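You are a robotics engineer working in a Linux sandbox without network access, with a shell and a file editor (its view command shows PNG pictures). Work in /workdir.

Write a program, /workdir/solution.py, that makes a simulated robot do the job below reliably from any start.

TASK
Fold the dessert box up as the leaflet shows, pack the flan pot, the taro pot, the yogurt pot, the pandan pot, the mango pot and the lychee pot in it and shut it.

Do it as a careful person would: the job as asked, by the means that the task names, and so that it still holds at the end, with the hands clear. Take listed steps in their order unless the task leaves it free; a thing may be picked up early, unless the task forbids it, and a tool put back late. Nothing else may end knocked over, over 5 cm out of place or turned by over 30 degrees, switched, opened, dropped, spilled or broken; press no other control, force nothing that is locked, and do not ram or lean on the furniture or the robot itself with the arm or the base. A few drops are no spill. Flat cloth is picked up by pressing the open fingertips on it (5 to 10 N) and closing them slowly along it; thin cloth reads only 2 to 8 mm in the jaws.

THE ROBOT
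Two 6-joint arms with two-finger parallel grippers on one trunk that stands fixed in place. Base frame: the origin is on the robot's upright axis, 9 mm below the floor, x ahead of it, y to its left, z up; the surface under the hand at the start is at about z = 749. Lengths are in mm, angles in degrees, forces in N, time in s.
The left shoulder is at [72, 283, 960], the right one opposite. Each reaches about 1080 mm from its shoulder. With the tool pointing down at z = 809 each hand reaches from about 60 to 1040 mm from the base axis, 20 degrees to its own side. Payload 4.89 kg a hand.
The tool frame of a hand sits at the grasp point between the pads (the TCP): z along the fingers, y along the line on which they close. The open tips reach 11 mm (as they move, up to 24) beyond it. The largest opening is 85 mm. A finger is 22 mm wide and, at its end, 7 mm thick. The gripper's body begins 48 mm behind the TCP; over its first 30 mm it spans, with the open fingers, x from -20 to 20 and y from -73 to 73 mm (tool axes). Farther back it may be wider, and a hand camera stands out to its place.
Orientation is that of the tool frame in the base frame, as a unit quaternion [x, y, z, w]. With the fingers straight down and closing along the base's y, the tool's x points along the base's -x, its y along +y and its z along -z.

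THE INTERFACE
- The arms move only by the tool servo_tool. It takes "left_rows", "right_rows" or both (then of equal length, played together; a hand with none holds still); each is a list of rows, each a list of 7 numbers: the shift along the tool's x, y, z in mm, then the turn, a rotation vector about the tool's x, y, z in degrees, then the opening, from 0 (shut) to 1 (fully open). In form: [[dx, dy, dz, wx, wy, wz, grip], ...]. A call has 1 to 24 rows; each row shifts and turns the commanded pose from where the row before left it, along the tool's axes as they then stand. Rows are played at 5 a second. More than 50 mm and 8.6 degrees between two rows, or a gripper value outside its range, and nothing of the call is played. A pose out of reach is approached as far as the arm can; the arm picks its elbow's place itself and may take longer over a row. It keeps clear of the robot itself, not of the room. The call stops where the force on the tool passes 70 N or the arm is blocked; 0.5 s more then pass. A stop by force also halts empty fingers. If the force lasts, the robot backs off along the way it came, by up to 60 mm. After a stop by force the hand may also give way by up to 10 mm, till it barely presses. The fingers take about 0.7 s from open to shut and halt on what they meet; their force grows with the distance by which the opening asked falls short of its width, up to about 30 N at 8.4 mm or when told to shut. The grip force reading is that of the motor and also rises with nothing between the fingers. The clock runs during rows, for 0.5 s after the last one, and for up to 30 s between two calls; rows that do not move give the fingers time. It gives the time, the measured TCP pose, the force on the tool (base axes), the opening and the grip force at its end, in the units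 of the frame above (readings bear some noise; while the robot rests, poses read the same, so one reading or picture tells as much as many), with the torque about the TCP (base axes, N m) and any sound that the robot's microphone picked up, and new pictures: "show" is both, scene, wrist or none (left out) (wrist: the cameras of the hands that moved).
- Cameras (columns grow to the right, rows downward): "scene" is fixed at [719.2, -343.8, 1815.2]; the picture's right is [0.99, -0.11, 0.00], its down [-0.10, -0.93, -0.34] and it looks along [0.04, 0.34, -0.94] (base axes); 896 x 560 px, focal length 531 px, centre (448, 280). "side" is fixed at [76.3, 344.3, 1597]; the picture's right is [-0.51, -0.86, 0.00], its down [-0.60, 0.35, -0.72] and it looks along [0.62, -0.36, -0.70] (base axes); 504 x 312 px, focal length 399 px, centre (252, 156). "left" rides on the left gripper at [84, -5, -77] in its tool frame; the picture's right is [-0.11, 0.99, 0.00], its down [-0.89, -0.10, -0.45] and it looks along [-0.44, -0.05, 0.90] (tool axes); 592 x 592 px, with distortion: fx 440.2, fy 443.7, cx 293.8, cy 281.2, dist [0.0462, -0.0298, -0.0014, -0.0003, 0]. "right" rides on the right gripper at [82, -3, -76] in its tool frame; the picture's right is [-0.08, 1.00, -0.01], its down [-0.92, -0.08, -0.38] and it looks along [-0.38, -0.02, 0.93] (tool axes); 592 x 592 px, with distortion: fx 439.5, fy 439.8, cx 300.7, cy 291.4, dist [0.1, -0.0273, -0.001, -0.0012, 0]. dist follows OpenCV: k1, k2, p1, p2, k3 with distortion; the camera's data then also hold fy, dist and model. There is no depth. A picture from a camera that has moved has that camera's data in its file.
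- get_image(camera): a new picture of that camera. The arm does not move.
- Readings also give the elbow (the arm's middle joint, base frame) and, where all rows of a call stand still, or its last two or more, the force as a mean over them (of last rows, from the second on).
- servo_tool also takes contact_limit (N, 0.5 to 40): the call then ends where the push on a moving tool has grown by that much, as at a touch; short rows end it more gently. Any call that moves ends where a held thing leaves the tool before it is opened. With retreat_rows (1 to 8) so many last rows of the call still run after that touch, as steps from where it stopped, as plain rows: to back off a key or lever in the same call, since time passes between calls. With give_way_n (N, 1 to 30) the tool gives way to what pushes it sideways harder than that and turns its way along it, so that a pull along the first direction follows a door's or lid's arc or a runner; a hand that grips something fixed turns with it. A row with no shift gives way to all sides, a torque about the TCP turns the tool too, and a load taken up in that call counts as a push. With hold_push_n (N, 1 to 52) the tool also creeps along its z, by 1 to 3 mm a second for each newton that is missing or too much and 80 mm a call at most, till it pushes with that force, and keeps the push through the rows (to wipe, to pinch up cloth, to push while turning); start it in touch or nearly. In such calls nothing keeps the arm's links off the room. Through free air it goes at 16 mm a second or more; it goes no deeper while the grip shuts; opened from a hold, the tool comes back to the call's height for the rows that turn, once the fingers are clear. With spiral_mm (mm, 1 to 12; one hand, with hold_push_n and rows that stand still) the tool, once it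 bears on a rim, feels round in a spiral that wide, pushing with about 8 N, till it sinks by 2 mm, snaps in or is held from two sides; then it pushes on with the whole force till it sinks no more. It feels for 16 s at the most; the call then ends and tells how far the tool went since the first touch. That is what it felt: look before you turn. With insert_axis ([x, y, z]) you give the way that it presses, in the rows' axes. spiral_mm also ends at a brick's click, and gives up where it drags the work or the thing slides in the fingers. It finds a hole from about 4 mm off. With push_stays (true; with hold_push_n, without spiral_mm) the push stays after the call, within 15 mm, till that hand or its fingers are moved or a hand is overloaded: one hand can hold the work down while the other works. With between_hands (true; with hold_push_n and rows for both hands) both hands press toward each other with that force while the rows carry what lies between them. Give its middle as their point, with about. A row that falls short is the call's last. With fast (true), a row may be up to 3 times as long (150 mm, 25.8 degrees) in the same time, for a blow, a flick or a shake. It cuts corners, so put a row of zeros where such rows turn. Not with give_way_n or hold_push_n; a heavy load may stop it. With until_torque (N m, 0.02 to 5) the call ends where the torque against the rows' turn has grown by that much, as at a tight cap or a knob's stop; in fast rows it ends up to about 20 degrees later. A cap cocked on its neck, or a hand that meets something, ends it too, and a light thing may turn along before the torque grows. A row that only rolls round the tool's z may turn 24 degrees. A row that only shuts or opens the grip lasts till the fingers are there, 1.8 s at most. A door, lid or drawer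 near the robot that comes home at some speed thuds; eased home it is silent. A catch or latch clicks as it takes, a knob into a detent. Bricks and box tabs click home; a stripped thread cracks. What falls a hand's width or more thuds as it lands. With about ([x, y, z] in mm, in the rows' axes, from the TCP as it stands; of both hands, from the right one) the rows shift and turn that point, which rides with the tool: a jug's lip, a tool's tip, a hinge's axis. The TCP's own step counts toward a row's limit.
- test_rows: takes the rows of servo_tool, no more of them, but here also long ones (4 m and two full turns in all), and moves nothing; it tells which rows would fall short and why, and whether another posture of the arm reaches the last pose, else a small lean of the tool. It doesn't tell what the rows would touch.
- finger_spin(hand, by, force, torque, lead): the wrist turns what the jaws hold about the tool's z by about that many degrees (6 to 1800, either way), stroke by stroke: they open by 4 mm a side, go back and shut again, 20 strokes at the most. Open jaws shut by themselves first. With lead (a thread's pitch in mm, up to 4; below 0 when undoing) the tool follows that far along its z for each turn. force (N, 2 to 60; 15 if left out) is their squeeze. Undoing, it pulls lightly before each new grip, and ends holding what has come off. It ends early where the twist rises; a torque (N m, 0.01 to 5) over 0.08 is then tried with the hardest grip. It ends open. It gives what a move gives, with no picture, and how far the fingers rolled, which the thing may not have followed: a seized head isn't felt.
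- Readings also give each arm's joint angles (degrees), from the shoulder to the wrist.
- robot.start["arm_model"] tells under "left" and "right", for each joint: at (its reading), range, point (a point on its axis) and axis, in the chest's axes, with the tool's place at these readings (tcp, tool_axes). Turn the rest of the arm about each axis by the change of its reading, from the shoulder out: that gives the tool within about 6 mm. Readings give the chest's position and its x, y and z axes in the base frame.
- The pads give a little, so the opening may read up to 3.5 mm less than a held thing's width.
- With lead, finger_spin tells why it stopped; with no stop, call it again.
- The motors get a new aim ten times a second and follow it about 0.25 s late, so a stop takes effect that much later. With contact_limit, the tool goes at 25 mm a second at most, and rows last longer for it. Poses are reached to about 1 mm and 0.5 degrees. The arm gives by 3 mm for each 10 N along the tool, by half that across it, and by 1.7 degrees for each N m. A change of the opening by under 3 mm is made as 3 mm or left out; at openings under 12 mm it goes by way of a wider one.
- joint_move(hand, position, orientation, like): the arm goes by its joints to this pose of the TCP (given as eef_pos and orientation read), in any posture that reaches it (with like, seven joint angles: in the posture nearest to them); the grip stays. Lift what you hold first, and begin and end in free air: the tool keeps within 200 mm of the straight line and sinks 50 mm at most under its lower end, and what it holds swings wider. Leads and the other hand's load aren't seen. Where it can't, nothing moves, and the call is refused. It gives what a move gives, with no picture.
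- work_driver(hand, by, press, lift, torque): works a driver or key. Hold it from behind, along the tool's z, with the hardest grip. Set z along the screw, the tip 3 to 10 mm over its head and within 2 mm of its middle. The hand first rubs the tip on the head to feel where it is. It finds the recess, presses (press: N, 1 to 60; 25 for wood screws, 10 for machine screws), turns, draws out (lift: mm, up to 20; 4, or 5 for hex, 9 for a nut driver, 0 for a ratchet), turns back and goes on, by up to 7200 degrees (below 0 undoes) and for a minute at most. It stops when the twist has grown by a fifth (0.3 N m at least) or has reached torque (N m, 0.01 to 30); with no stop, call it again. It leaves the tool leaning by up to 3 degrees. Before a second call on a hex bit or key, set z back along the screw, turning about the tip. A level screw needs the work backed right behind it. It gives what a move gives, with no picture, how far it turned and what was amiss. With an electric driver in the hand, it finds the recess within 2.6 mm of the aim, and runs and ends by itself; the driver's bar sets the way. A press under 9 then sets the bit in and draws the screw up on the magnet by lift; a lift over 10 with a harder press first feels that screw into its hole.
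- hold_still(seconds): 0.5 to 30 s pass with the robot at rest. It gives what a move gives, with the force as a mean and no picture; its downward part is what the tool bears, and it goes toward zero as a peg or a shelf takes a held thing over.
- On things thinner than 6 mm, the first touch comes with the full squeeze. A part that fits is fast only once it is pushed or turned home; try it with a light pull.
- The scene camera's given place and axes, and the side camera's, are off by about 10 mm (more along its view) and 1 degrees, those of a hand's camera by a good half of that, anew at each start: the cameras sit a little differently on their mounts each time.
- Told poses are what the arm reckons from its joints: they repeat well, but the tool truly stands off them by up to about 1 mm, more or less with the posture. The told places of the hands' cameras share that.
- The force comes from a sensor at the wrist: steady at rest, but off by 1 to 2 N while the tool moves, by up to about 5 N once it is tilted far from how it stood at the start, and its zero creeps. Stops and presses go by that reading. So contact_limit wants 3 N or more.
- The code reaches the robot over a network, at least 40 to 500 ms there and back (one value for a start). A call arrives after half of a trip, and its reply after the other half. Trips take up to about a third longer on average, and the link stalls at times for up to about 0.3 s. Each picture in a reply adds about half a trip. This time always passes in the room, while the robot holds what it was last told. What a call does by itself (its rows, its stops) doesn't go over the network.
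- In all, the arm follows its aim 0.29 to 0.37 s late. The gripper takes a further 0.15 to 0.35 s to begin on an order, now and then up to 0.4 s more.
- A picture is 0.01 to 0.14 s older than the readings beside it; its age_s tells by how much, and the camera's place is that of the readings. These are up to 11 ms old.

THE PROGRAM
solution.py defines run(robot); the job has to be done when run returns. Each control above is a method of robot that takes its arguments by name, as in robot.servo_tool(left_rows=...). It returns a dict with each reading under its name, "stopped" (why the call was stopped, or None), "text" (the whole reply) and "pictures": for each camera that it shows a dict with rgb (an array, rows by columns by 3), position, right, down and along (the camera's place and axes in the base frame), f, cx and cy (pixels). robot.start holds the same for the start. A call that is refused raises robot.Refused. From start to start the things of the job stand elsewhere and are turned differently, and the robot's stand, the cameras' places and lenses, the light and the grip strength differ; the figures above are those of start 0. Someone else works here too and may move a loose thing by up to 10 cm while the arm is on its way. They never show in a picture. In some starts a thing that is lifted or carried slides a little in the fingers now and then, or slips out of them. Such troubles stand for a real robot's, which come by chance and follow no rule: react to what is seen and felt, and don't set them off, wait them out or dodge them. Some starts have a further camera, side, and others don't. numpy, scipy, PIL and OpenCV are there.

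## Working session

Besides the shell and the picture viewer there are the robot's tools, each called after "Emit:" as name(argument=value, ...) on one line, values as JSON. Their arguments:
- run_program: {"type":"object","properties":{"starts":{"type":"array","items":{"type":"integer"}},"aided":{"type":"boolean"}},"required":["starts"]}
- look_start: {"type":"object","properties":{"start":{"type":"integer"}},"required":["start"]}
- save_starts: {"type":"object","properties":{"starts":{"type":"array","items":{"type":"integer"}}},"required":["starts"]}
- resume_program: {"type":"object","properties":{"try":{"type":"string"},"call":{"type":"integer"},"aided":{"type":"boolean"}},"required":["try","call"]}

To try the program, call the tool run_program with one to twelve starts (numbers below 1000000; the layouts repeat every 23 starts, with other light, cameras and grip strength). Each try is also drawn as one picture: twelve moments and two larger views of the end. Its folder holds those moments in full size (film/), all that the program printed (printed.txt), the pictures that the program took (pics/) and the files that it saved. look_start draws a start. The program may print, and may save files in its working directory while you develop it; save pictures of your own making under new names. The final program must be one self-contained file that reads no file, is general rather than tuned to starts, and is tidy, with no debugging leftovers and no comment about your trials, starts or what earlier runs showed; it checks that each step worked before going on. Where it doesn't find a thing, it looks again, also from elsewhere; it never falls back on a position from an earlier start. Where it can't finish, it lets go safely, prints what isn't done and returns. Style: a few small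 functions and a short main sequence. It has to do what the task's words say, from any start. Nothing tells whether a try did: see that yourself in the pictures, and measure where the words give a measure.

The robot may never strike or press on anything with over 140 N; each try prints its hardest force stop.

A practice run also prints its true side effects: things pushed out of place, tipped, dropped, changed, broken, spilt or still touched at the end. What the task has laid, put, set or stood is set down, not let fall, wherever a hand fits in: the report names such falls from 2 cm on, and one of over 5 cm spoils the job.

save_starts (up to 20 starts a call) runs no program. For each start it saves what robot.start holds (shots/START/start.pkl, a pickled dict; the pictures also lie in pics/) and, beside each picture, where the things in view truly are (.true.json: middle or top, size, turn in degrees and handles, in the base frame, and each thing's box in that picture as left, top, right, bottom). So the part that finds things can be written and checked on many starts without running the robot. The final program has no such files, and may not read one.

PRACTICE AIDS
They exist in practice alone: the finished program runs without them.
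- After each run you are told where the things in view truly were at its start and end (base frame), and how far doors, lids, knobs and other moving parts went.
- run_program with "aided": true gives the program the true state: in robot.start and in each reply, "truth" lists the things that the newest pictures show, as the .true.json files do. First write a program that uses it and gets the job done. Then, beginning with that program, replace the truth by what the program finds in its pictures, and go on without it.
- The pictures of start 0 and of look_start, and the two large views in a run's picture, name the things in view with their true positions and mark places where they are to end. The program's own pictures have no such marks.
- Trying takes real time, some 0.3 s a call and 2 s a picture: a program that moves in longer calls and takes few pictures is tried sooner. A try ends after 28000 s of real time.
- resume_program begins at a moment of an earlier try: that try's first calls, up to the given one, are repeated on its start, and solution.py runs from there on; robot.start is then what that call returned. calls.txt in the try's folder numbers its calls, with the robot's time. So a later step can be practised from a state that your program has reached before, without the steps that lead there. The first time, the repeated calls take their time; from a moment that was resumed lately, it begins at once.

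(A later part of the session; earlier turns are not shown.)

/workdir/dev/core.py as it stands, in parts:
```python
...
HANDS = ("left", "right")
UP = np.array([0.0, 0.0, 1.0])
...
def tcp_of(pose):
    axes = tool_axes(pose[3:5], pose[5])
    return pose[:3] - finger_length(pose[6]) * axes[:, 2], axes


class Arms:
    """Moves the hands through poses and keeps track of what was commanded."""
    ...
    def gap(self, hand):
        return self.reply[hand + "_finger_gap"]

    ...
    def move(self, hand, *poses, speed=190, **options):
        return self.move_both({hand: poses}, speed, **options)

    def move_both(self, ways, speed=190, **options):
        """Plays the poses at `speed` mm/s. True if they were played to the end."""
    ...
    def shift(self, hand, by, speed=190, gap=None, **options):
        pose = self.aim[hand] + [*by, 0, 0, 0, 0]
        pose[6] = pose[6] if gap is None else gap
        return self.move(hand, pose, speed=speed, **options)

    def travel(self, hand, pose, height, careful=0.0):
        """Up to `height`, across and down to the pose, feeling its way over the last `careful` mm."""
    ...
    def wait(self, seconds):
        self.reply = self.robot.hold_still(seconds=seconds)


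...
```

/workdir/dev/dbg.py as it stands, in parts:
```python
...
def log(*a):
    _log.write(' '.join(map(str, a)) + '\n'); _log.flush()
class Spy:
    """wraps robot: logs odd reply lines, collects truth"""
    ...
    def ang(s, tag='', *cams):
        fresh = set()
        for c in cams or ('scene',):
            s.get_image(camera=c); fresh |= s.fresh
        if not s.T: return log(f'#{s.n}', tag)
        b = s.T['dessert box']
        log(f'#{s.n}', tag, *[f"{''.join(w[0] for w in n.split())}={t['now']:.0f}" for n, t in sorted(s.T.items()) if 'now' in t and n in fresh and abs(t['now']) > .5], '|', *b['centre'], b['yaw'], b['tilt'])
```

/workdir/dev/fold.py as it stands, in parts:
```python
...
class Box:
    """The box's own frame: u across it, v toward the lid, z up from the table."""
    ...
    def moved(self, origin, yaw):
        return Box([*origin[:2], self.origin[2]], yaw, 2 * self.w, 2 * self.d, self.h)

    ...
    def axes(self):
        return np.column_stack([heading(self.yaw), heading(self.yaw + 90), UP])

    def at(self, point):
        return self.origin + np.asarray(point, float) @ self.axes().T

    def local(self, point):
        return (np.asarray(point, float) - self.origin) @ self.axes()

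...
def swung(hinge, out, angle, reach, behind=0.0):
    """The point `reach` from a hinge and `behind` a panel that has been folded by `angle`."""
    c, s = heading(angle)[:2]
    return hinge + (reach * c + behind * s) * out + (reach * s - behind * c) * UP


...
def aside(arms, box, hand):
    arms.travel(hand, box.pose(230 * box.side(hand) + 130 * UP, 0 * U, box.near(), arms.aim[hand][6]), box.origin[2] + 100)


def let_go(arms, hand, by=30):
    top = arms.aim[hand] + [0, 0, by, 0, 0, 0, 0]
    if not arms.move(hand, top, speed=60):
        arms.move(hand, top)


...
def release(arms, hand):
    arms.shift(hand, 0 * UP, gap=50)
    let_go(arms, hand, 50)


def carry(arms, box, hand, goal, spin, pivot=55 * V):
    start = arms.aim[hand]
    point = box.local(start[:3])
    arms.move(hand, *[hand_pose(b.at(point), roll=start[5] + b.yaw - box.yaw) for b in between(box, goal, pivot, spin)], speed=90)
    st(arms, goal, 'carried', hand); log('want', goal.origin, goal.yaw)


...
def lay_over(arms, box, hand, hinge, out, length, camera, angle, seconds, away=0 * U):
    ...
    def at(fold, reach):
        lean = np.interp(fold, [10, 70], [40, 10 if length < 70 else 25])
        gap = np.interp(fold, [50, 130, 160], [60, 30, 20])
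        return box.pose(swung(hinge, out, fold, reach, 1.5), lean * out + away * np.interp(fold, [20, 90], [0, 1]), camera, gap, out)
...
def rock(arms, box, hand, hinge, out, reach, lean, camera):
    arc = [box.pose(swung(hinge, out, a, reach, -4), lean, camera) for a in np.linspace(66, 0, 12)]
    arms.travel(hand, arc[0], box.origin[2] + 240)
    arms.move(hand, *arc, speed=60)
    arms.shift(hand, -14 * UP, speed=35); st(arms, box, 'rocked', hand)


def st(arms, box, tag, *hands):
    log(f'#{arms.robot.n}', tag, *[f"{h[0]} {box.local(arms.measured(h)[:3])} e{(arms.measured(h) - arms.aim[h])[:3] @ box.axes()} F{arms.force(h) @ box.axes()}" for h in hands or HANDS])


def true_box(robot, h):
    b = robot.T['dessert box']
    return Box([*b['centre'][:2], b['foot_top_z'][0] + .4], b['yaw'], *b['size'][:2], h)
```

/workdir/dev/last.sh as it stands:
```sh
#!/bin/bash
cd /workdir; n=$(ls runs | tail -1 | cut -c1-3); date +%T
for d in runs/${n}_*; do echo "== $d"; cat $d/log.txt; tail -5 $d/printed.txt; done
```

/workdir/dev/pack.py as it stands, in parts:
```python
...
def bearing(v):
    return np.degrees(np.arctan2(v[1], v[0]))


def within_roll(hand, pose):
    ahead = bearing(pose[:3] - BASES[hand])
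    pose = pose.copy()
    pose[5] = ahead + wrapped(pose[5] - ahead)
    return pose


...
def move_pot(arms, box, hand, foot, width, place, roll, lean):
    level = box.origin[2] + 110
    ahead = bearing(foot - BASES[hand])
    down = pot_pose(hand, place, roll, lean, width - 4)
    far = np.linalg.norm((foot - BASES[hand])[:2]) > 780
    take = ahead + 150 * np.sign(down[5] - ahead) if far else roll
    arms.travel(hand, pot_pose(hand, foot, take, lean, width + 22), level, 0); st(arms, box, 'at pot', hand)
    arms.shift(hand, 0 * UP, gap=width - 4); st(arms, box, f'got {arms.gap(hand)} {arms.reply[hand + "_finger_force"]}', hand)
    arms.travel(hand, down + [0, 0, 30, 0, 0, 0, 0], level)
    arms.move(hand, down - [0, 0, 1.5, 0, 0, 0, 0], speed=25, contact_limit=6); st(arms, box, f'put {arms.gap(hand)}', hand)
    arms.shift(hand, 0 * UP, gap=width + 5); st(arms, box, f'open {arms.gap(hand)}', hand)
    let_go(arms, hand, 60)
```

View /workdir/runs/028_start5/film.png

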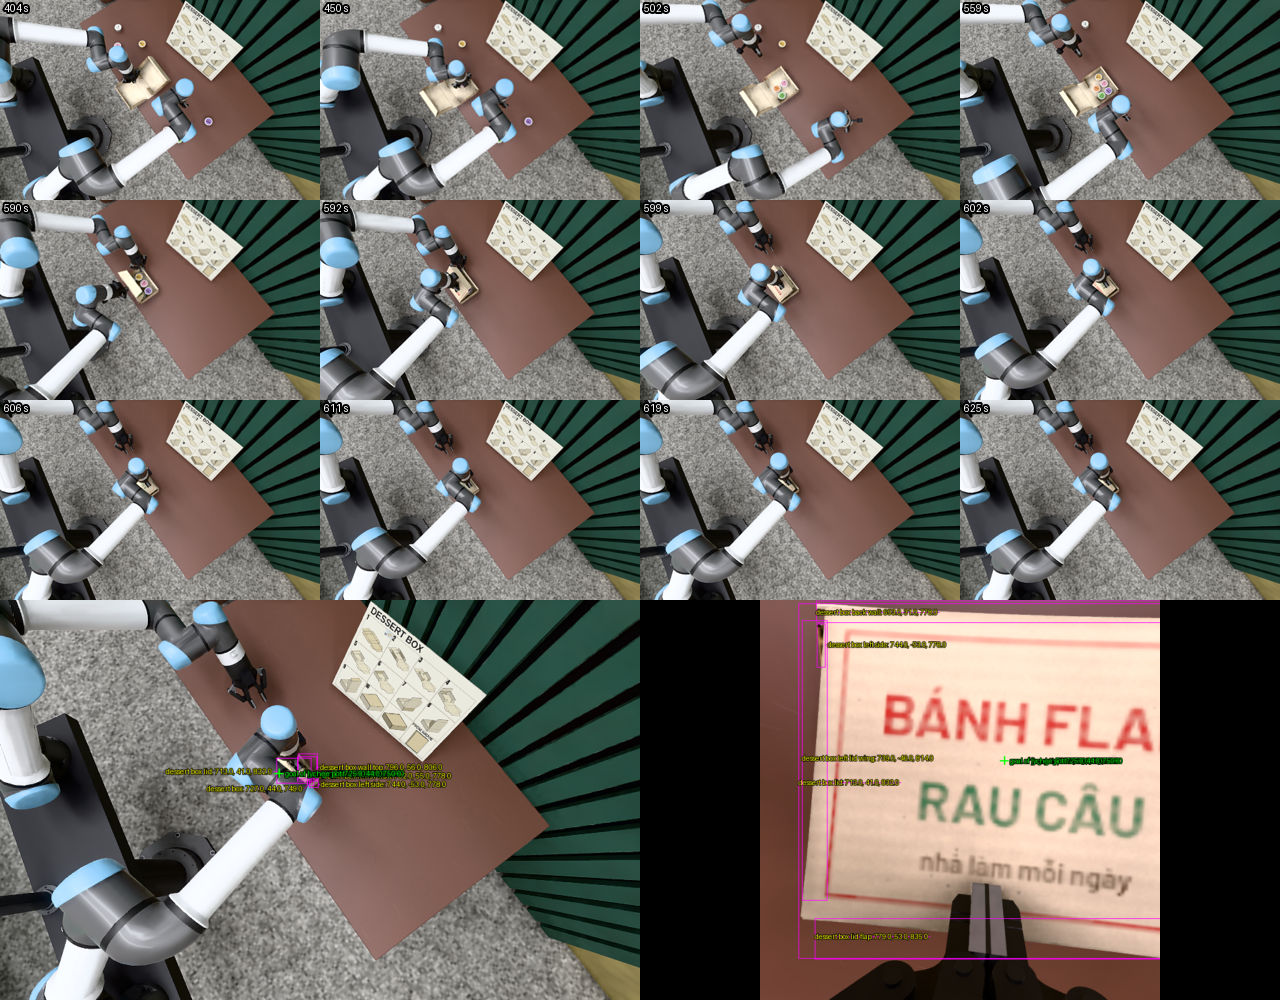

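View /workdir/tmp/leaf.png

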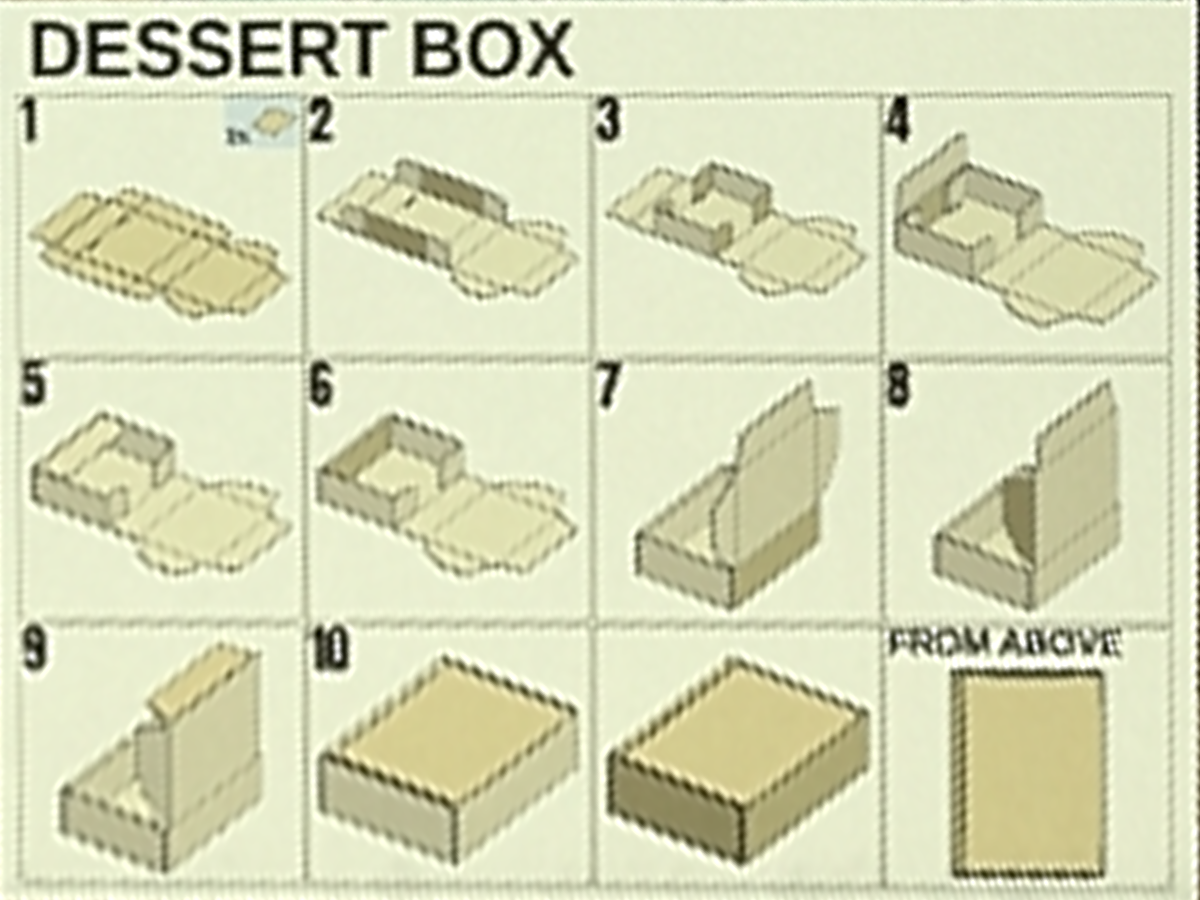

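```bash
cd /workdir
cat >> dev/pack.py <<'EOF'


def shut(arms, box, F, L):
    robot = arms.robot
    side = box.side(F)
    arms.travel(F, box.pose((box.w - 30) * side - (box.d - 3.5) * V + 37 * UP, 30 * side, side, 36), box.origin[2] + 110, 30)
    arms.shift(F, 0 * UP, gap=0); st(arms, box, f'grip {arms.gap(F)}', F)
    lid, flap = 2 * box.d - 10.4, box.h - 9
    foot = box.d * V + 1.5 * UP
    top = foot + box.h * UP
    def raised(a):
        point = swung(foot, V, a, box.h + lid - 15, 1.5) if a < 90 else swung(top, V, a, lid - 15, 1.5)
        return box.pose(swung(point, V, -45, np.interp(a, [45, 135], [12, 2])), 45 * V, -side)
    def fork(tilt, slack=0):
        on_lid, behind = swung(top, V, 180 - tilt, 66, 1.5), top + (1.5 + slack) * V - 12 * UP
        across = on_lid - behind
        return box.pose((on_lid + behind) / 2, np.degrees(np.arctan2(across[2], -across[1])) * V, -side, np.linalg.norm(across))
    def guide(tilt, fold):
        lean = 15 * -V + 15 * side
        ball = swung(swung(top, V, 180 - tilt, lid), V, 180 - tilt + fold, flap - 10 - 11 * np.radians(max(fold - 58, 0)), 12.5)
        pose = box.pose(ball, lean, side)
        pose[:3] += 11 * tcp_of(pose)[1][:, 2]
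        return pose
    arms.travel(L, raised(20) + [*box.axes() @ V * 45, 0, 0, 0, 0], box.origin[2] + 200)
    arms.move(L, *[raised(a) for a in range(20, 111, 10)], speed=90); st(arms, box, '110'); robot.ang('110', 'scene')
    arms.shift(F, 0 * UP, gap=30); arms.shift(F, 40 * UP + 25 * box.axes() @ side, speed=60); arms.shift(F, 100 * box.axes() @ side)
    arms.move(L, *[raised(a) for a in (120, 130, 140)], speed=60); st(arms, box, '140'); robot.ang('140', 'scene')
    arms.move(L, fork(38, 10), speed=50); st(arms, box, 'fork'); robot.ang('fork', 'scene', F)
    arms.move(L, fork(34), fork(29), speed=30); st(arms, box, 'fork'); robot.ang('fork', 'scene', F)
    arms.travel(F, guide(29, 30), box.origin[2] + 170)
    for a in (60, 75, 90, 105):
        arms.move(F, guide(29, a - 8), guide(29, a), speed=30); st(arms, box, f'guide {a}'); robot.ang('guide', 'scene', F)
    for t in (25, 21, 18):
        arms.move_both({F: [guide(t, 105)], L: [fork(t)]}, speed=15); st(arms, box, f'lower {t}'); robot.ang('lower', 'scene', F)
    arms.move(L, fork(14), speed=15); st(arms, box, 'in'); robot.ang('in', 'scene', F)
    arms.shift(F, box.axes() @ (10 * UP - 25 * V), speed=40); robot.ang('off', 'scene', F)
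    for t in (8, 3, 0, -3, -6):
        arms.move(L, fork(t), speed=15); st(arms, box, f'close {t}', L); robot.ang('close', 'scene', F)
    arms.shift(L, box.axes() @ (15 * UP + 8 * V), speed=40); robot.ang('let go', 'scene', F)
    aside(arms, box, L); robot.ang('free', 'scene', F)
    arms.wait(20); robot.ang('later', 'scene', F)
EOF
cat > dev/e14.py <<'EOF'


def run(robot):
    robot = Spy(robot); arms = Arms(robot)
    H = 58
    robot.ang('start', 'scene'); box = Box([839.5, 61.5, 747.4], 99, 197, 146, H); F, L = HANDS
    arms.aim[F][2] -= 14.2
    lid = (box.d + box.h) * V
    lay_over(arms, box, L, lid + (2 * box.d - 10) * V + 40 * box.side(L), V, box.h - 9, box.side(L), 97, 2, 12 * box.side(L))
    aside(arms, box, L)
    let_go(arms, F)
    rock(arms, box, F, box.d * V + 25 * box.side(F), -V, 75, 12 * box.side(F), box.side(F))
    let_go(arms, F); robot.ang('let go', 'scene')
    arms.travel(F, within_roll(F, box.pose(box.w * box.side(F) + (box.h - 32) * UP, 0 * U, -V, 60)), box.origin[2] + 100, 42)
    arms.shift(F, 0 * UP, gap=0); st(arms, box, f'grip {arms.gap(F)}', F)
    goal = box.moved(box.at(120 * V), box.yaw)
    carry(arms, box, F, goal, 0); box = goal
    release(arms, F); aside(arms, box, F); robot.ang('carried', 'scene')
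    p = 50; back = max(box.d - 17 - p / 2, 28 + 1.5 * p - box.d); front = back - p - 3; out = min(p + 8, box.w - 39)
    for hand, name, u, v in ((F, 'lychee', 0, front), (L, 'mango', 0, back), (L, 'pandan', out, back), (L, 'taro', out, front), (F, 'flan', out, front), (F, 'yogurt', out, back)):
        side = box.side(hand)
        camera = side + (np.sign(v) * V if u else 0)
        place = u * side + v * V + 3 * UP
        for k in range(2):
            move_pot(arms, box, hand, np.array([*robot.T[name + ' pot']['centre'][:2], box.origin[2]]), p, box.at(place), bearing(-box.axes() @ camera), 25 if u else 0)
            aside(arms, box, hand)
            robot.ang(name, 'scene'); t = robot.T[name + ' pot']; log('   want', place, 'is', box.local(t['centre']), t['tilt'])
            if abs(box.local(t['centre'])[0]) < 100: break
    box = true_box(robot, H)
    shut(arms, box, F, L)
EOF
cat dev/core.py dev/dbg.py dev/fold.py dev/pack.py dev/e14.py > solution.py
```

```text
(no output)
```

Emit:
resume_program(try="026_start5", call=197, aided=true)

```text
start 5: the program crashed; ended at 475 s after 44 calls; force stops 0; side effects: none; picture: runs/029_start5/film.png
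truly, at the start (base frame, mm): dessert box middle [745.0, 86.0, 749.0], turned -179.0 degrees; flan pot middle [864.0, 311.0, 759.0], turned 110.0 degrees; dessert box inside top [745.0, 84.0, 750.0], turned -179.0 degrees; taro pot middle [1004.0, -367.0, 759.0], turned 124.0 degrees; yogurt pot middle [767.0, 504.0, 759.0], turned -109.0 degrees; pandan pot middle [782.0, -376.0, 759.0], turned 27.0 degrees; mango pot middle [740.0, -295.0, 759.0], turned -49.0 degrees; lychee pot middle [705.0, 376.0, 759.0], turned 24.0 degrees; dessert box right lid wing middle [631.0, -118.0, 749.0], turned to 0.0 degrees (shut 90.0, open 0.0); dessert box right back ear middle [619.0, -15.0, 749.0], turned to 0.0 degrees (shut 90.0, open 0.0); dessert box right front ear middle [616.0, 184.0, 749.0], turned to -0.0 degrees (shut 90.0, open 0.0); dessert box lid middle [747.0, -113.0, 749.0], turned to -0.0 degrees (shut 90.0, open 0.0); dessert box lid flap middle [748.0, -205.0, 749.0], turned to 0.0 degrees (shut 90.0, open 0.0); dessert box right side middle [617.0, 85.0, 749.0], turned to -0.0 degrees (shut 90.0, open 0.0); dessert box back wall middle [746.0, -16.0, 749.0], turned to -0.0 degrees (shut 90.0, open 0.0); dessert box inner wall middle [743.0, 252.0, 749.0], turned to -0.0 degrees (shut 90.0, open 0.0)
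truly, at the end (base frame, mm): dessert box middle [724.0, 43.0, 749.0], turned 99.0 degrees; flan pot middle [864.0, 311.0, 759.0], turned 110.0 degrees; dessert box inside top [722.0, 43.0, 750.0], turned 99.0 degrees; taro pot middle [1004.0, -367.0, 759.0], turned 124.0 degrees; yogurt pot middle [767.0, 504.0, 759.0], turned -109.0 degrees; pandan pot middle [783.0, -377.0, 759.0], turned 27.0 degrees; mango pot middle [690.0, 38.0, 762.0], turned -47.0 degrees; lychee pot middle [748.0, 47.0, 762.0], turned 20.0 degrees; dessert box right side middle [708.0, 140.0, 778.0], turned to 90.0 degrees (shut 90.0, open 0.0); dessert box right back ear middle [642.0, 100.0, 777.0], turned to 85.5 degrees (shut 90.0, open 0.0); dessert box right lid wing middle [540.0, 107.0, 835.0], turned to 93.8 degrees (shut 90.0, open 0.0); dessert box wall top middle [793.0, 54.0, 806.0], turned to 87.5 degrees (shut 90.0, open 0.0); dessert box inner wall middle [789.0, 53.0, 778.0], turned to 91.8 degrees (shut 90.0, open 0.0); dessert box front wall middle [796.0, 54.0, 778.0], turned to 89.5 degrees (shut 90.0, open 0.0); dessert box back wall middle [627.0, 28.0, 764.0], turned to 32.0 degrees (shut 90.0, open 0.0); dessert box lid middle [546.0, 15.0, 815.0], turned to -0.3 degrees (shut 90.0, open 0.0)
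truly, parts that move: dessert box right lid wing turns from 90 (shut) to 0 (open) degrees: 0 at the start, 0 to 93.8 on the way, 93.8 at the end; dessert box right back ear turns from 90 (shut) to 0 (open) degrees: 0 at the start, 0 to 85.5 on the way, 85.5 at the end; dessert box right front ear turns from 90 (shut) to 0 (open) degrees: -0 at the start, -0 to -0 on the way, -0 at the end; dessert box lid turns from 90 (shut) to 0 (open) degrees: -0 at the start, -0.3 to -0 on the way, -0.3 at the end; dessert box lid flap turns from 90 (shut) to 0 (open) degrees: 0 at the start, 0 to 99.6 on the way, 55.6 at the end; dessert box right side turns from 90 (shut) to 0 (open) degrees: -0 at the start, -0 to 90 on the way, 90 at the end; dessert box back wall turns from 90 (shut) to 0 (open) degrees: -0 at the start, -0 to 32.2 on the way, 32 at the end; dessert box inner wall turns from 90 (shut) to 0 (open) degrees: -0 at the start, -0 to 91.8 on the way, 91.8 at the end
Traceback (most recent call last):
  File "solution.py", line 433, in run
    move_pot(arms, box, hand, np.array([*robot.T[name + ' pot']['centre'][:2], box.origin[2]]), p, box.at(place), bearing(-box.axes() @ camera), 25 if u else 0)
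    ~~~~~~~~^^^^^^^^^^^^^^^^^^^^^^^^^^^^^^^^^^^^^^^^^^^^^^^^^^^^^^^^^^^^^^^^^^^^^^^^^^^^^^^^^^^^^^^^^^^^^^^^^^^^^^^^^^^^^^^^^^^^^^^^^^^^^^^^^^^^^^^^^^^^^^^^^^^^
  File "solution.py", line 364, in move_pot
    arms.travel(hand, down + [0, 0, 30, 0, 0, 0, 0], level)
    ~~~~~~~~~~~^^^^^^^^^^^^^^^^^^^^^^^^^^^^^^^^^^^^^^^^^^^^
  File "solution.py", line 115, in travel
    raise Trouble(f"the {hand} hand did not get to its place")
<run_path>.Trouble: the right hand did not get to its place
```

```bash
cd /workdir && dev/last.sh | grep -v -E "at pot|open 5" | sed -E 's/ (fw|iw|wt|ls|rs|lbe|rbe|lfe|rfe)=[0-9]+//g'
```

```text
05:53:26
== runs/029_start5
#1 start bw=31 llw=98 lf=1 rlw=94 | 829.0 60.0 786.0 99.0 31
#3 sweep 95 r [-40.2 243.4  42. ] e[0.2 1.7 0.2] F[ 0.7  2.3 -0.4]
#4 folded bw=31 llw=98 lf=98 rlw=94 | 829.0 60.0 786.0 99.0 31
#5 sweep 97 r [-40.4 242.6  39. ] e[-0.   0.9  1.2] F[0.3 1.5 2.4]
#6 folded bw=31 llw=98 lf=99 rlw=94 | 829.0 60.0 786.0 99.0 31
#9 released bw=31 llw=98 lf=56 rlw=94 | 829.0 60.0 786.0 99.0 31
#14 rocked l [25.2 -1.1  4.5] e[ 0.2  0.9 14.5] F[ 3.8  9.6 30. ]
#16 let go bw=32 | 840.0 61.0 749.0 99.0 0
#19 grip 2.7 l [98.9  0.3 24.6] e[ 0.4  0.3 -1.4] F[-0.2 -0.4 -0.1]
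#20 carried l [98.7  0.4 24.1] e[ 0.2  0.4 -1.9] F[-0.1 -0.5  0.3]
want [721.   42.7 747.4] 99
#25 carried rlw=94 | 721.0 43.0 749.0 99.0 0
#27 got 47.9 7.4 l [332.1 -36.4   7.7] e[ 0.4 -0.  -1.3] F[ 0.1 -0.3 -0.4]
#29 put 47.9 l [  0.1 -21.4  18.3] e[0. 0. 0.] F[-0.1  0.4  0.9]
#33 lychee rlw=94 | 723.0 43.0 749.0 99.0 0
   want [  0. -22.   3.] is [ -0.2 -22.3  14.6] 0
#35 got 47.5 7.6 r [-337.1   34.8    9.9] e[-0.5  0.8  0.9] F[-0.3 -0.4  0. ]
#37 put 47.5 r [-0.1 32.3 20.9] e[0. 0. 0.] F[ 0.1 -0.4  1.1]
#41 mango llw=98 rlw=94 | 724.0 43.0 749.0 99.0 0
   want [ 0. 31.  3.] is [ 0.2 31.3 14.6] 0
#43 got 47.9 3.5 r [-426.3    8.3    7.2] e[ 0.4 -0.6 -1.8] F[0.7 0.9 0.7]
   >>#44 stopped in row 3 (right hand): the held thing left the tool; the commanded pose is now the measured one
    arms.travel(hand, down + [0, 0, 30, 0, 0, 0, 0], level)
    ~~~~~~~~~~~^^^^^^^^^^^^^^^^^^^^^^^^^^^^^^^^^^^^^^^^^^^^
  File "solution.py", line 115, in travel
    raise Trouble(f"the {hand} hand did not get to its place")
<run_path>.Trouble: the right hand did not get to its place
```

```bash
cd /workdir && sed -i 's/width - 4/width - 7/g' dev/pack.py && cat > dev/e15.py <<'EOF'


def run(robot):
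    robot = Spy(robot); arms = Arms(robot)
    H = 58
    robot.ang('start', 'scene'); box = true_box(robot, H); F, L = HANDS
    p = 50; back = max(box.d - 17 - p / 2, 28 + 1.5 * p - box.d); front = back - p - 3; out = min(p + 8, box.w - 39)
    for hand, name, u, v in ((F, 'lychee', 0, front), (L, 'mango', 0, back), (L, 'pandan', out, back), (L, 'taro', out, front), (F, 'flan', out, front), (F, 'yogurt', out, back)):
        side = box.side(hand)
        camera = side + np.sign(v) * V if u else V
        place = u * side + v * V + 3 * UP
        for k in range(2):
            c = robot.T[name + ' pot']['centre'] if name + ' pot' in robot.T else dict(mango=(740, -295), pandan=(782, -376), flan=(864, 311), lychee=(705, 376), yogurt=(767, 504))[name]
            move_pot(arms, box, hand, np.array([*c[:2], box.origin[2]]), p, box.at(place), bearing(-box.axes() @ camera), 25 if u else 0)
            aside(arms, box, hand)
            robot.ang(name, 'scene'); t = robot.T[name + ' pot']; log('   want', place, 'is', box.local(t['centre']), t['tilt'])
            if abs(box.local(t['centre'])[0]) < 100: break
    box = true_box(robot, H)
    shut(arms, box, F, L)
EOF
cat dev/core.py dev/dbg.py dev/fold.py dev/pack.py dev/e15.py > solution.py
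```

```text
(no output)
```

Emit:
resume_program(try="029_start5", call=222, aided=true)

```text
start 5: the program ran to its end; ended at 647 s after 128 calls; force stops 0; side effects: none; picture: runs/030_start5/film.png
truly, at the start (base frame, mm): dessert box middle [745.0, 86.0, 749.0], turned -179.0 degrees; flan pot middle [864.0, 311.0, 759.0], turned 110.0 degrees; dessert box inside top [745.0, 84.0, 750.0], turned -179.0 degrees; taro pot middle [1004.0, -367.0, 759.0], turned 124.0 degrees; yogurt pot middle [767.0, 504.0, 759.0], turned -109.0 degrees; pandan pot middle [782.0, -376.0, 759.0], turned 27.0 degrees; mango pot middle [740.0, -295.0, 759.0], turned -49.0 degrees; lychee pot middle [705.0, 376.0, 759.0], turned 24.0 degrees; dessert box right lid wing middle [631.0, -118.0, 749.0], turned to 0.0 degrees (shut 90.0, open 0.0); dessert box right back ear middle [619.0, -15.0, 749.0], turned to 0.0 degrees (shut 90.0, open 0.0); dessert box right front ear middle [616.0, 184.0, 749.0], turned to -0.0 degrees (shut 90.0, open 0.0); dessert box lid middle [747.0, -113.0, 749.0], turned to -0.0 degrees (shut 90.0, open 0.0); dessert box lid flap middle [748.0, -205.0, 749.0], turned to 0.0 degrees (shut 90.0, open 0.0); dessert box right side middle [617.0, 85.0, 749.0], turned to -0.0 degrees (shut 90.0, open 0.0); dessert box back wall middle [746.0, -16.0, 749.0], turned to -0.0 degrees (shut 90.0, open 0.0); dessert box inner wall middle [743.0, 252.0, 749.0], turned to -0.0 degrees (shut 90.0, open 0.0)
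truly, at the end (base frame, mm): dessert box middle [724.0, 42.0, 749.0], turned 99.0 degrees; flan pot middle [739.0, 104.0, 762.0], turned 141.0 degrees; dessert box inside top [722.0, 42.0, 750.0], turned 99.0 degrees; taro pot middle [755.0, -13.0, 762.0], turned 114.0 degrees; yogurt pot middle [683.0, 93.0, 762.0], turned -108.0 degrees; pandan pot middle [701.0, -19.0, 762.0], turned 26.0 degrees; mango pot middle [692.0, 36.0, 762.0], turned -48.0 degrees; lychee pot middle [746.0, 46.0, 762.0], turned 25.0 degrees; dessert box wall top middle [793.0, 54.0, 806.0], turned to 86.4 degrees (shut 90.0, open 0.0); dessert box front wall middle [796.0, 54.0, 778.0], turned to 89.5 degrees (shut 90.0, open 0.0); dessert box inner wall middle [789.0, 53.0, 778.0], turned to 92.9 degrees (shut 90.0, open 0.0); dessert box lid flap middle [785.0, 52.0, 775.0], turned to 85.0 degrees (shut 90.0, open 0.0); dessert box lid middle [717.0, 41.0, 803.0], turned to 94.8 degrees (shut 90.0, open 0.0); dessert box right side middle [708.0, 140.0, 778.0], turned to 89.9 degrees (shut 90.0, open 0.0); dessert box left lid wing middle [734.0, -49.0, 781.0], turned to 97.2 degrees (shut 90.0, open 0.0); dessert box left side middle [740.0, -55.0, 778.0], turned to 89.9 degrees (shut 90.0, open 0.0)
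truly, parts that move: dessert box right lid wing turns from 90 (shut) to 0 (open) degrees: 0 at the start, 0 to 93.8 on the way, 93.7 at the end; dessert box right back ear turns from 90 (shut) to 0 (open) degrees: 0 at the start, 0 to 90 on the way, 89.5 at the end; dessert box right front ear turns from 90 (shut) to 0 (open) degrees: -0 at the start, -0 to -0 on the way, -0 at the end; dessert box lid turns from 90 (shut) to 0 (open) degrees: -0 at the start, -0.2 to 94.8 on the way, 94.8 at the end; dessert box lid flap turns from 90 (shut) to 0 (open) degrees: 0 at the start, 0 to 102.3 on the way, 85 at the end; dessert box right side turns from 90 (shut) to 0 (open) degrees: -0 at the start, -0 to 90 on the way, 89.9 at the end; dessert box back wall turns from 90 (shut) to 0 (open) degrees: -0 at the start, -0 to 90.4 on the way, 88 at the end; dessert box inner wall turns from 90 (shut) to 0 (open) degrees: -0 at the start, -0 to 93 on the way, 92.9 at the end
```

```bash
cd /workdir && dev/last.sh | grep -v -E "at pot|open 5" | sed -E 's/ (fw|iw|wt|ls|rs|lbe|rbe|lfe|rfe|llw|rlw)=[0-9]+//g'
```

```text
06:01:00
== runs/030_start5
#1 start | 721.0 43.0 749.0 99.0 0
#3 got 47.1 16.6 l [331.9 -35.7   9.1] e[0.5 0.6 0.1] F[-0.2  0.1 -0.4]
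#5 put 47.1 l [  0.5 -21.7  11.9] e[0.5 0.3 1.4] F[0.3 0.6 4.3]
#9 lychee | 721.0 43.0 749.0 99.0 0
   want [  0. -22.   3.] is [  0.5 -22.4  14.6] 0
#11 got 46.4 15.9 r [-337.5   34.9    9.8] e[-0.7  0.8  0.8] F[ 0.1 -0.2  0. ]
#13 put 46.4 r [-0.5 32.2 12.8] e[-0.5  1.2  2.3] F[-0.  -0.3  2.3]
#17 mango | 721.0 43.0 749.0 99.0 0
   want [ 0. 31.  3.] is [-1.1 31.6 14.6] 0
#19 got 46.7 20.5 r [-428.    10.8   10.7] e[-1.   1.9  1.7] F[0.6 0.1 1.1]
#21 put 46.7 r [-62.1  36.3  13.7] e[-0.5  1.7  3.2] F[0.  1.5 4.4]
#25 pandan | 721.0 43.0 749.0 99.0 0
   want [-58.  31.   3.] is [-58.   30.4  14.6] 0
#28 got 46.7 17.0 r [-452.2 -218.1    9.8] e[0.  1.4 0.8] F[-0.5 -1.5  0.4]
#30 put 46.7 r [-62.4 -24.4  12.7] e[-0.7  1.2  2.2] F[-0.3 -1.4  2.7]
#34 taro | 721.0 43.0 749.0 99.0 0
   want [-58. -22.   3.] is [-60.2 -21.9  14.6] 0
#37 got 49.0 31.2 l [ 244.1 -188.     8.3] e[ 0.6  0.2 -0.7] F[-0.8 -0.2 -0.3]
#39 put 49.0 l [ 62.3 -26.1  11.5] e[ 0.7 -0.5  1. ] F[ 0.1 -0.8  3.8]
#43 flan | 721.0 43.0 749.0 99.0 0
   want [ 58. -22.   3.] is [ 58.2 -22.4  14.6] 0
#45 got 42.9 0.0 l [ 452.6 -113.2    8.8] e[ 0.8  0.7 -0.2] F[ 0.3 -0.7  0.7]
#47 put 42.9 l [61.6 33.4 10.2] e[-0.  -1.2 -0.3] F[ 0.6 -0.9  1.5]
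#51 yogurt | 721.0 43.0 749.0 99.0 0
   want [58. 31.  3.] is [ 440.4 -173.    11.6] 0
#53 got 47.1 18.7 l [ 444.5 -168.9    9.3] e[0.5 0.5 0.3] F[ 0.3 -0.5  0.6]
#55 put 47.1 l [61.6 34.5 12.2] e[0. 0. 0.] F[ 0.2 -0.8  1.7]
#59 yogurt | 721.0 43.0 749.0 99.0 0
   want [58. 31.  3.] is [57.5 30.4 14.6] 0
#62 grip 9.5 l [ 69.5 -69.5  37.2] e[1.  0.  0.2] F[ 1.9  1.8 -0.3]
#64 110 l [ 69.4 -69.9  37.2] e[ 0.9 -0.4  0.2] F[ 0.2 -0.2 -0.1] r [  0.1  37.1 170.3] e[0.1 0.6 0.3] F[-1.5 -1.4  0.8]
#65 110 l=19 lf=56 | 721.0 43.0 749.0 99.0 0
#69 140 l [194.1 -69.2  77.6] e[0.6 0.3 0.6] F[ 0.4  1.7 -1.4] r [  0.4 -16.3 137.1] e[0.4 0.7 0.3] F[-1.1 -2.   1.7]
#70 140 bw=90 l=46 lf=56 | 730.0 44.0 749.0 99.0 0
#71 fork l [194.1 -69.3  77.6] e[0.6 0.2 0.6] F[ 0.5  1.7 -1.2] r [ 0.1 53.5 75.3] e[0.1 0.3 0.9] F[-1.3 -2.4  3.1]
#73 fork bw=90 l=45 | 730.0 44.0 749.0 99.0 0
#74 fork l [194.1 -69.3  77.6] e[0.6 0.2 0.6] F[ 0.3  2.  -1.3] r [ 0.5 45.9 71.4] e[0.5 0.7 1.3] F[-0.1 -1.2  2.2]
#76 fork bw=90 l=52 lf=55 | 733.0 45.0 749.0 99.0 0
#78 guide 60 l [ -2.  -82.8 106.3] e[ 0.8 -0.5  0.5] F[1.4 0.1 0.8] r [-0.1 46.  70.7] e[-0.1  0.8  0.6] F[-1.5 -2.6  0.7]
#80 guide bw=87 l=63 lf=74 | 733.0 45.0 749.0 99.0 0
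#81 guide 75 l [ -2.2 -77.6  98.3] e[ 0.6 -1.   0.3] F[ 0.6 -0.2  1. ] r [-0.1 46.  70.6] e[-0.1  0.8  0.5] F[-1.1 -2.6  0.5]
#83 guide bw=85 l=68 lf=78 | 730.0 44.0 749.0 99.0 0
#84 guide 90 l [ -2.2 -70.8  93.6] e[ 0.6 -1.1  1.3] F[ 1.  -1.5  0.2] r [-0.1 46.2 70.5] e[-0.1  1.   0.3] F[-1.4 -1.7  0.1]
#86 guide bw=85 l=69 lf=81 | 723.0 42.0 749.0 100.0 0
#87 guide 105 l [ -2.1 -63.7  90. ] e[ 0.7 -1.5  1.1] F[ 0.8 -3.8  1.4] r [-0.1 46.3 70.2] e[-0.1  1.1  0. ] F[-1.5  0.1  0. ]
#89 guide bw=85 l=69 lf=98 | 722.0 42.0 749.0 100.0 0
#90 lower 25 l [ -2.  -65.5  80. ] e[ 0.8 -0.9  0.8] F[-0.3 -3.6  1.2] r [ 0.3 45.1 68.1] e[ 0.3  0.9 -0. ] F[-1.3  2.8  0.2]
#92 lower bw=87 l=72 lf=102 | 722.0 42.0 749.0 100.0 0
#93 lower 21 l [ -1.7 -67.9  69.7] e[ 1.2 -1.6  0.4] F[ 2.8 -3.2  1.9] r [ 0.1 44.3 66.2] e[0.1 1.1 0.1] F[-1.1  2.1 -0.6]
#95 lower bw=87 l=76 lf=101 | 722.0 42.0 749.0 100.0 0
#96 lower 18 l [ -1.9 -68.8  63.8] e[ 0.9 -1.6  1.9] F[ 0.7 -4.   3.8] r [ 0.1 43.4 64.3] e[ 0.1  0.8 -0.2] F[-0.9  2.7 -0.7]
#98 lower bw=87 l=79 lf=100 | 722.0 42.0 749.0 100.0 0
#99 in l [ -1.8 -68.7  63.8] e[ 1.  -1.5  1.9] F[ 1.1 -3.7  4.1] r [ 0.7 42.8 62.4] e[0.7 0.9 0.2] F[-0.5  1.4 -0.7]
#101 in bw=87 l=79 lf=100 | 722.0 42.0 749.0 100.0 0
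#104 off bw=86 l=78 lf=95 | 723.0 42.0 749.0 99.0 0
#105 close 8 r [ 0.1 41.1 60.3] e[ 0.1 -0.   1.4] F[-0.7 -0.8  3.2]
#107 close bw=87 l=83 lf=94 | 724.0 42.0 749.0 99.0 0
#108 close 3 r [ 0.2 41.2 56.7] e[0.2 0.4 0.7] F[-0.2 -1.6  2.4]
#110 close bw=88 l=87 lf=91 | 724.0 42.0 749.0 99.0 0
#111 close 0 r [ 0.9 40.9 55.3] e[0.9 0.1 1. ] F[-0.9 -0.4  2.3]
#113 close bw=88 l=90 lf=90 | 724.0 42.0 749.0 99.0 0
#114 close -3 r [ 0.2 40.5 52.6] e[ 0.2 -0.2  0.1] F[-0.  -0.1  1.5]
#116 close bw=88 l=93 lf=87 | 724.0 42.0 749.0 99.0 0
#117 close -6 r [ 0.5 40.5 53. ] e[ 0.5 -0.4  2.2] F[-0.7 -1.2  3. ]
#119 close bw=88 l=95 lf=85 | 724.0 42.0 749.0 99.0 0
#122 let go bw=88 l=95 lf=85 | 724.0 42.0 749.0 99.0 0
#125 free l=95 lf=85 | 724.0 42.0 749.0 99.0 0
#128 later l=95 lf=85 | 724.0 42.0 749.0 99.0 0
```

```bash
cd /workdir
mkdir -p dev/old && cp dev/fold.py dev/old/fold_030.py && cp dev/pack.py dev/old/pack_030.py && cp dev/core.py dev/old/core_030.py; nproc; free -g
```

```text
2
               total        used        free      shared  buff/cache   available
Mem:               3           0           3           0           0           3
Swap:              0           0           0
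```

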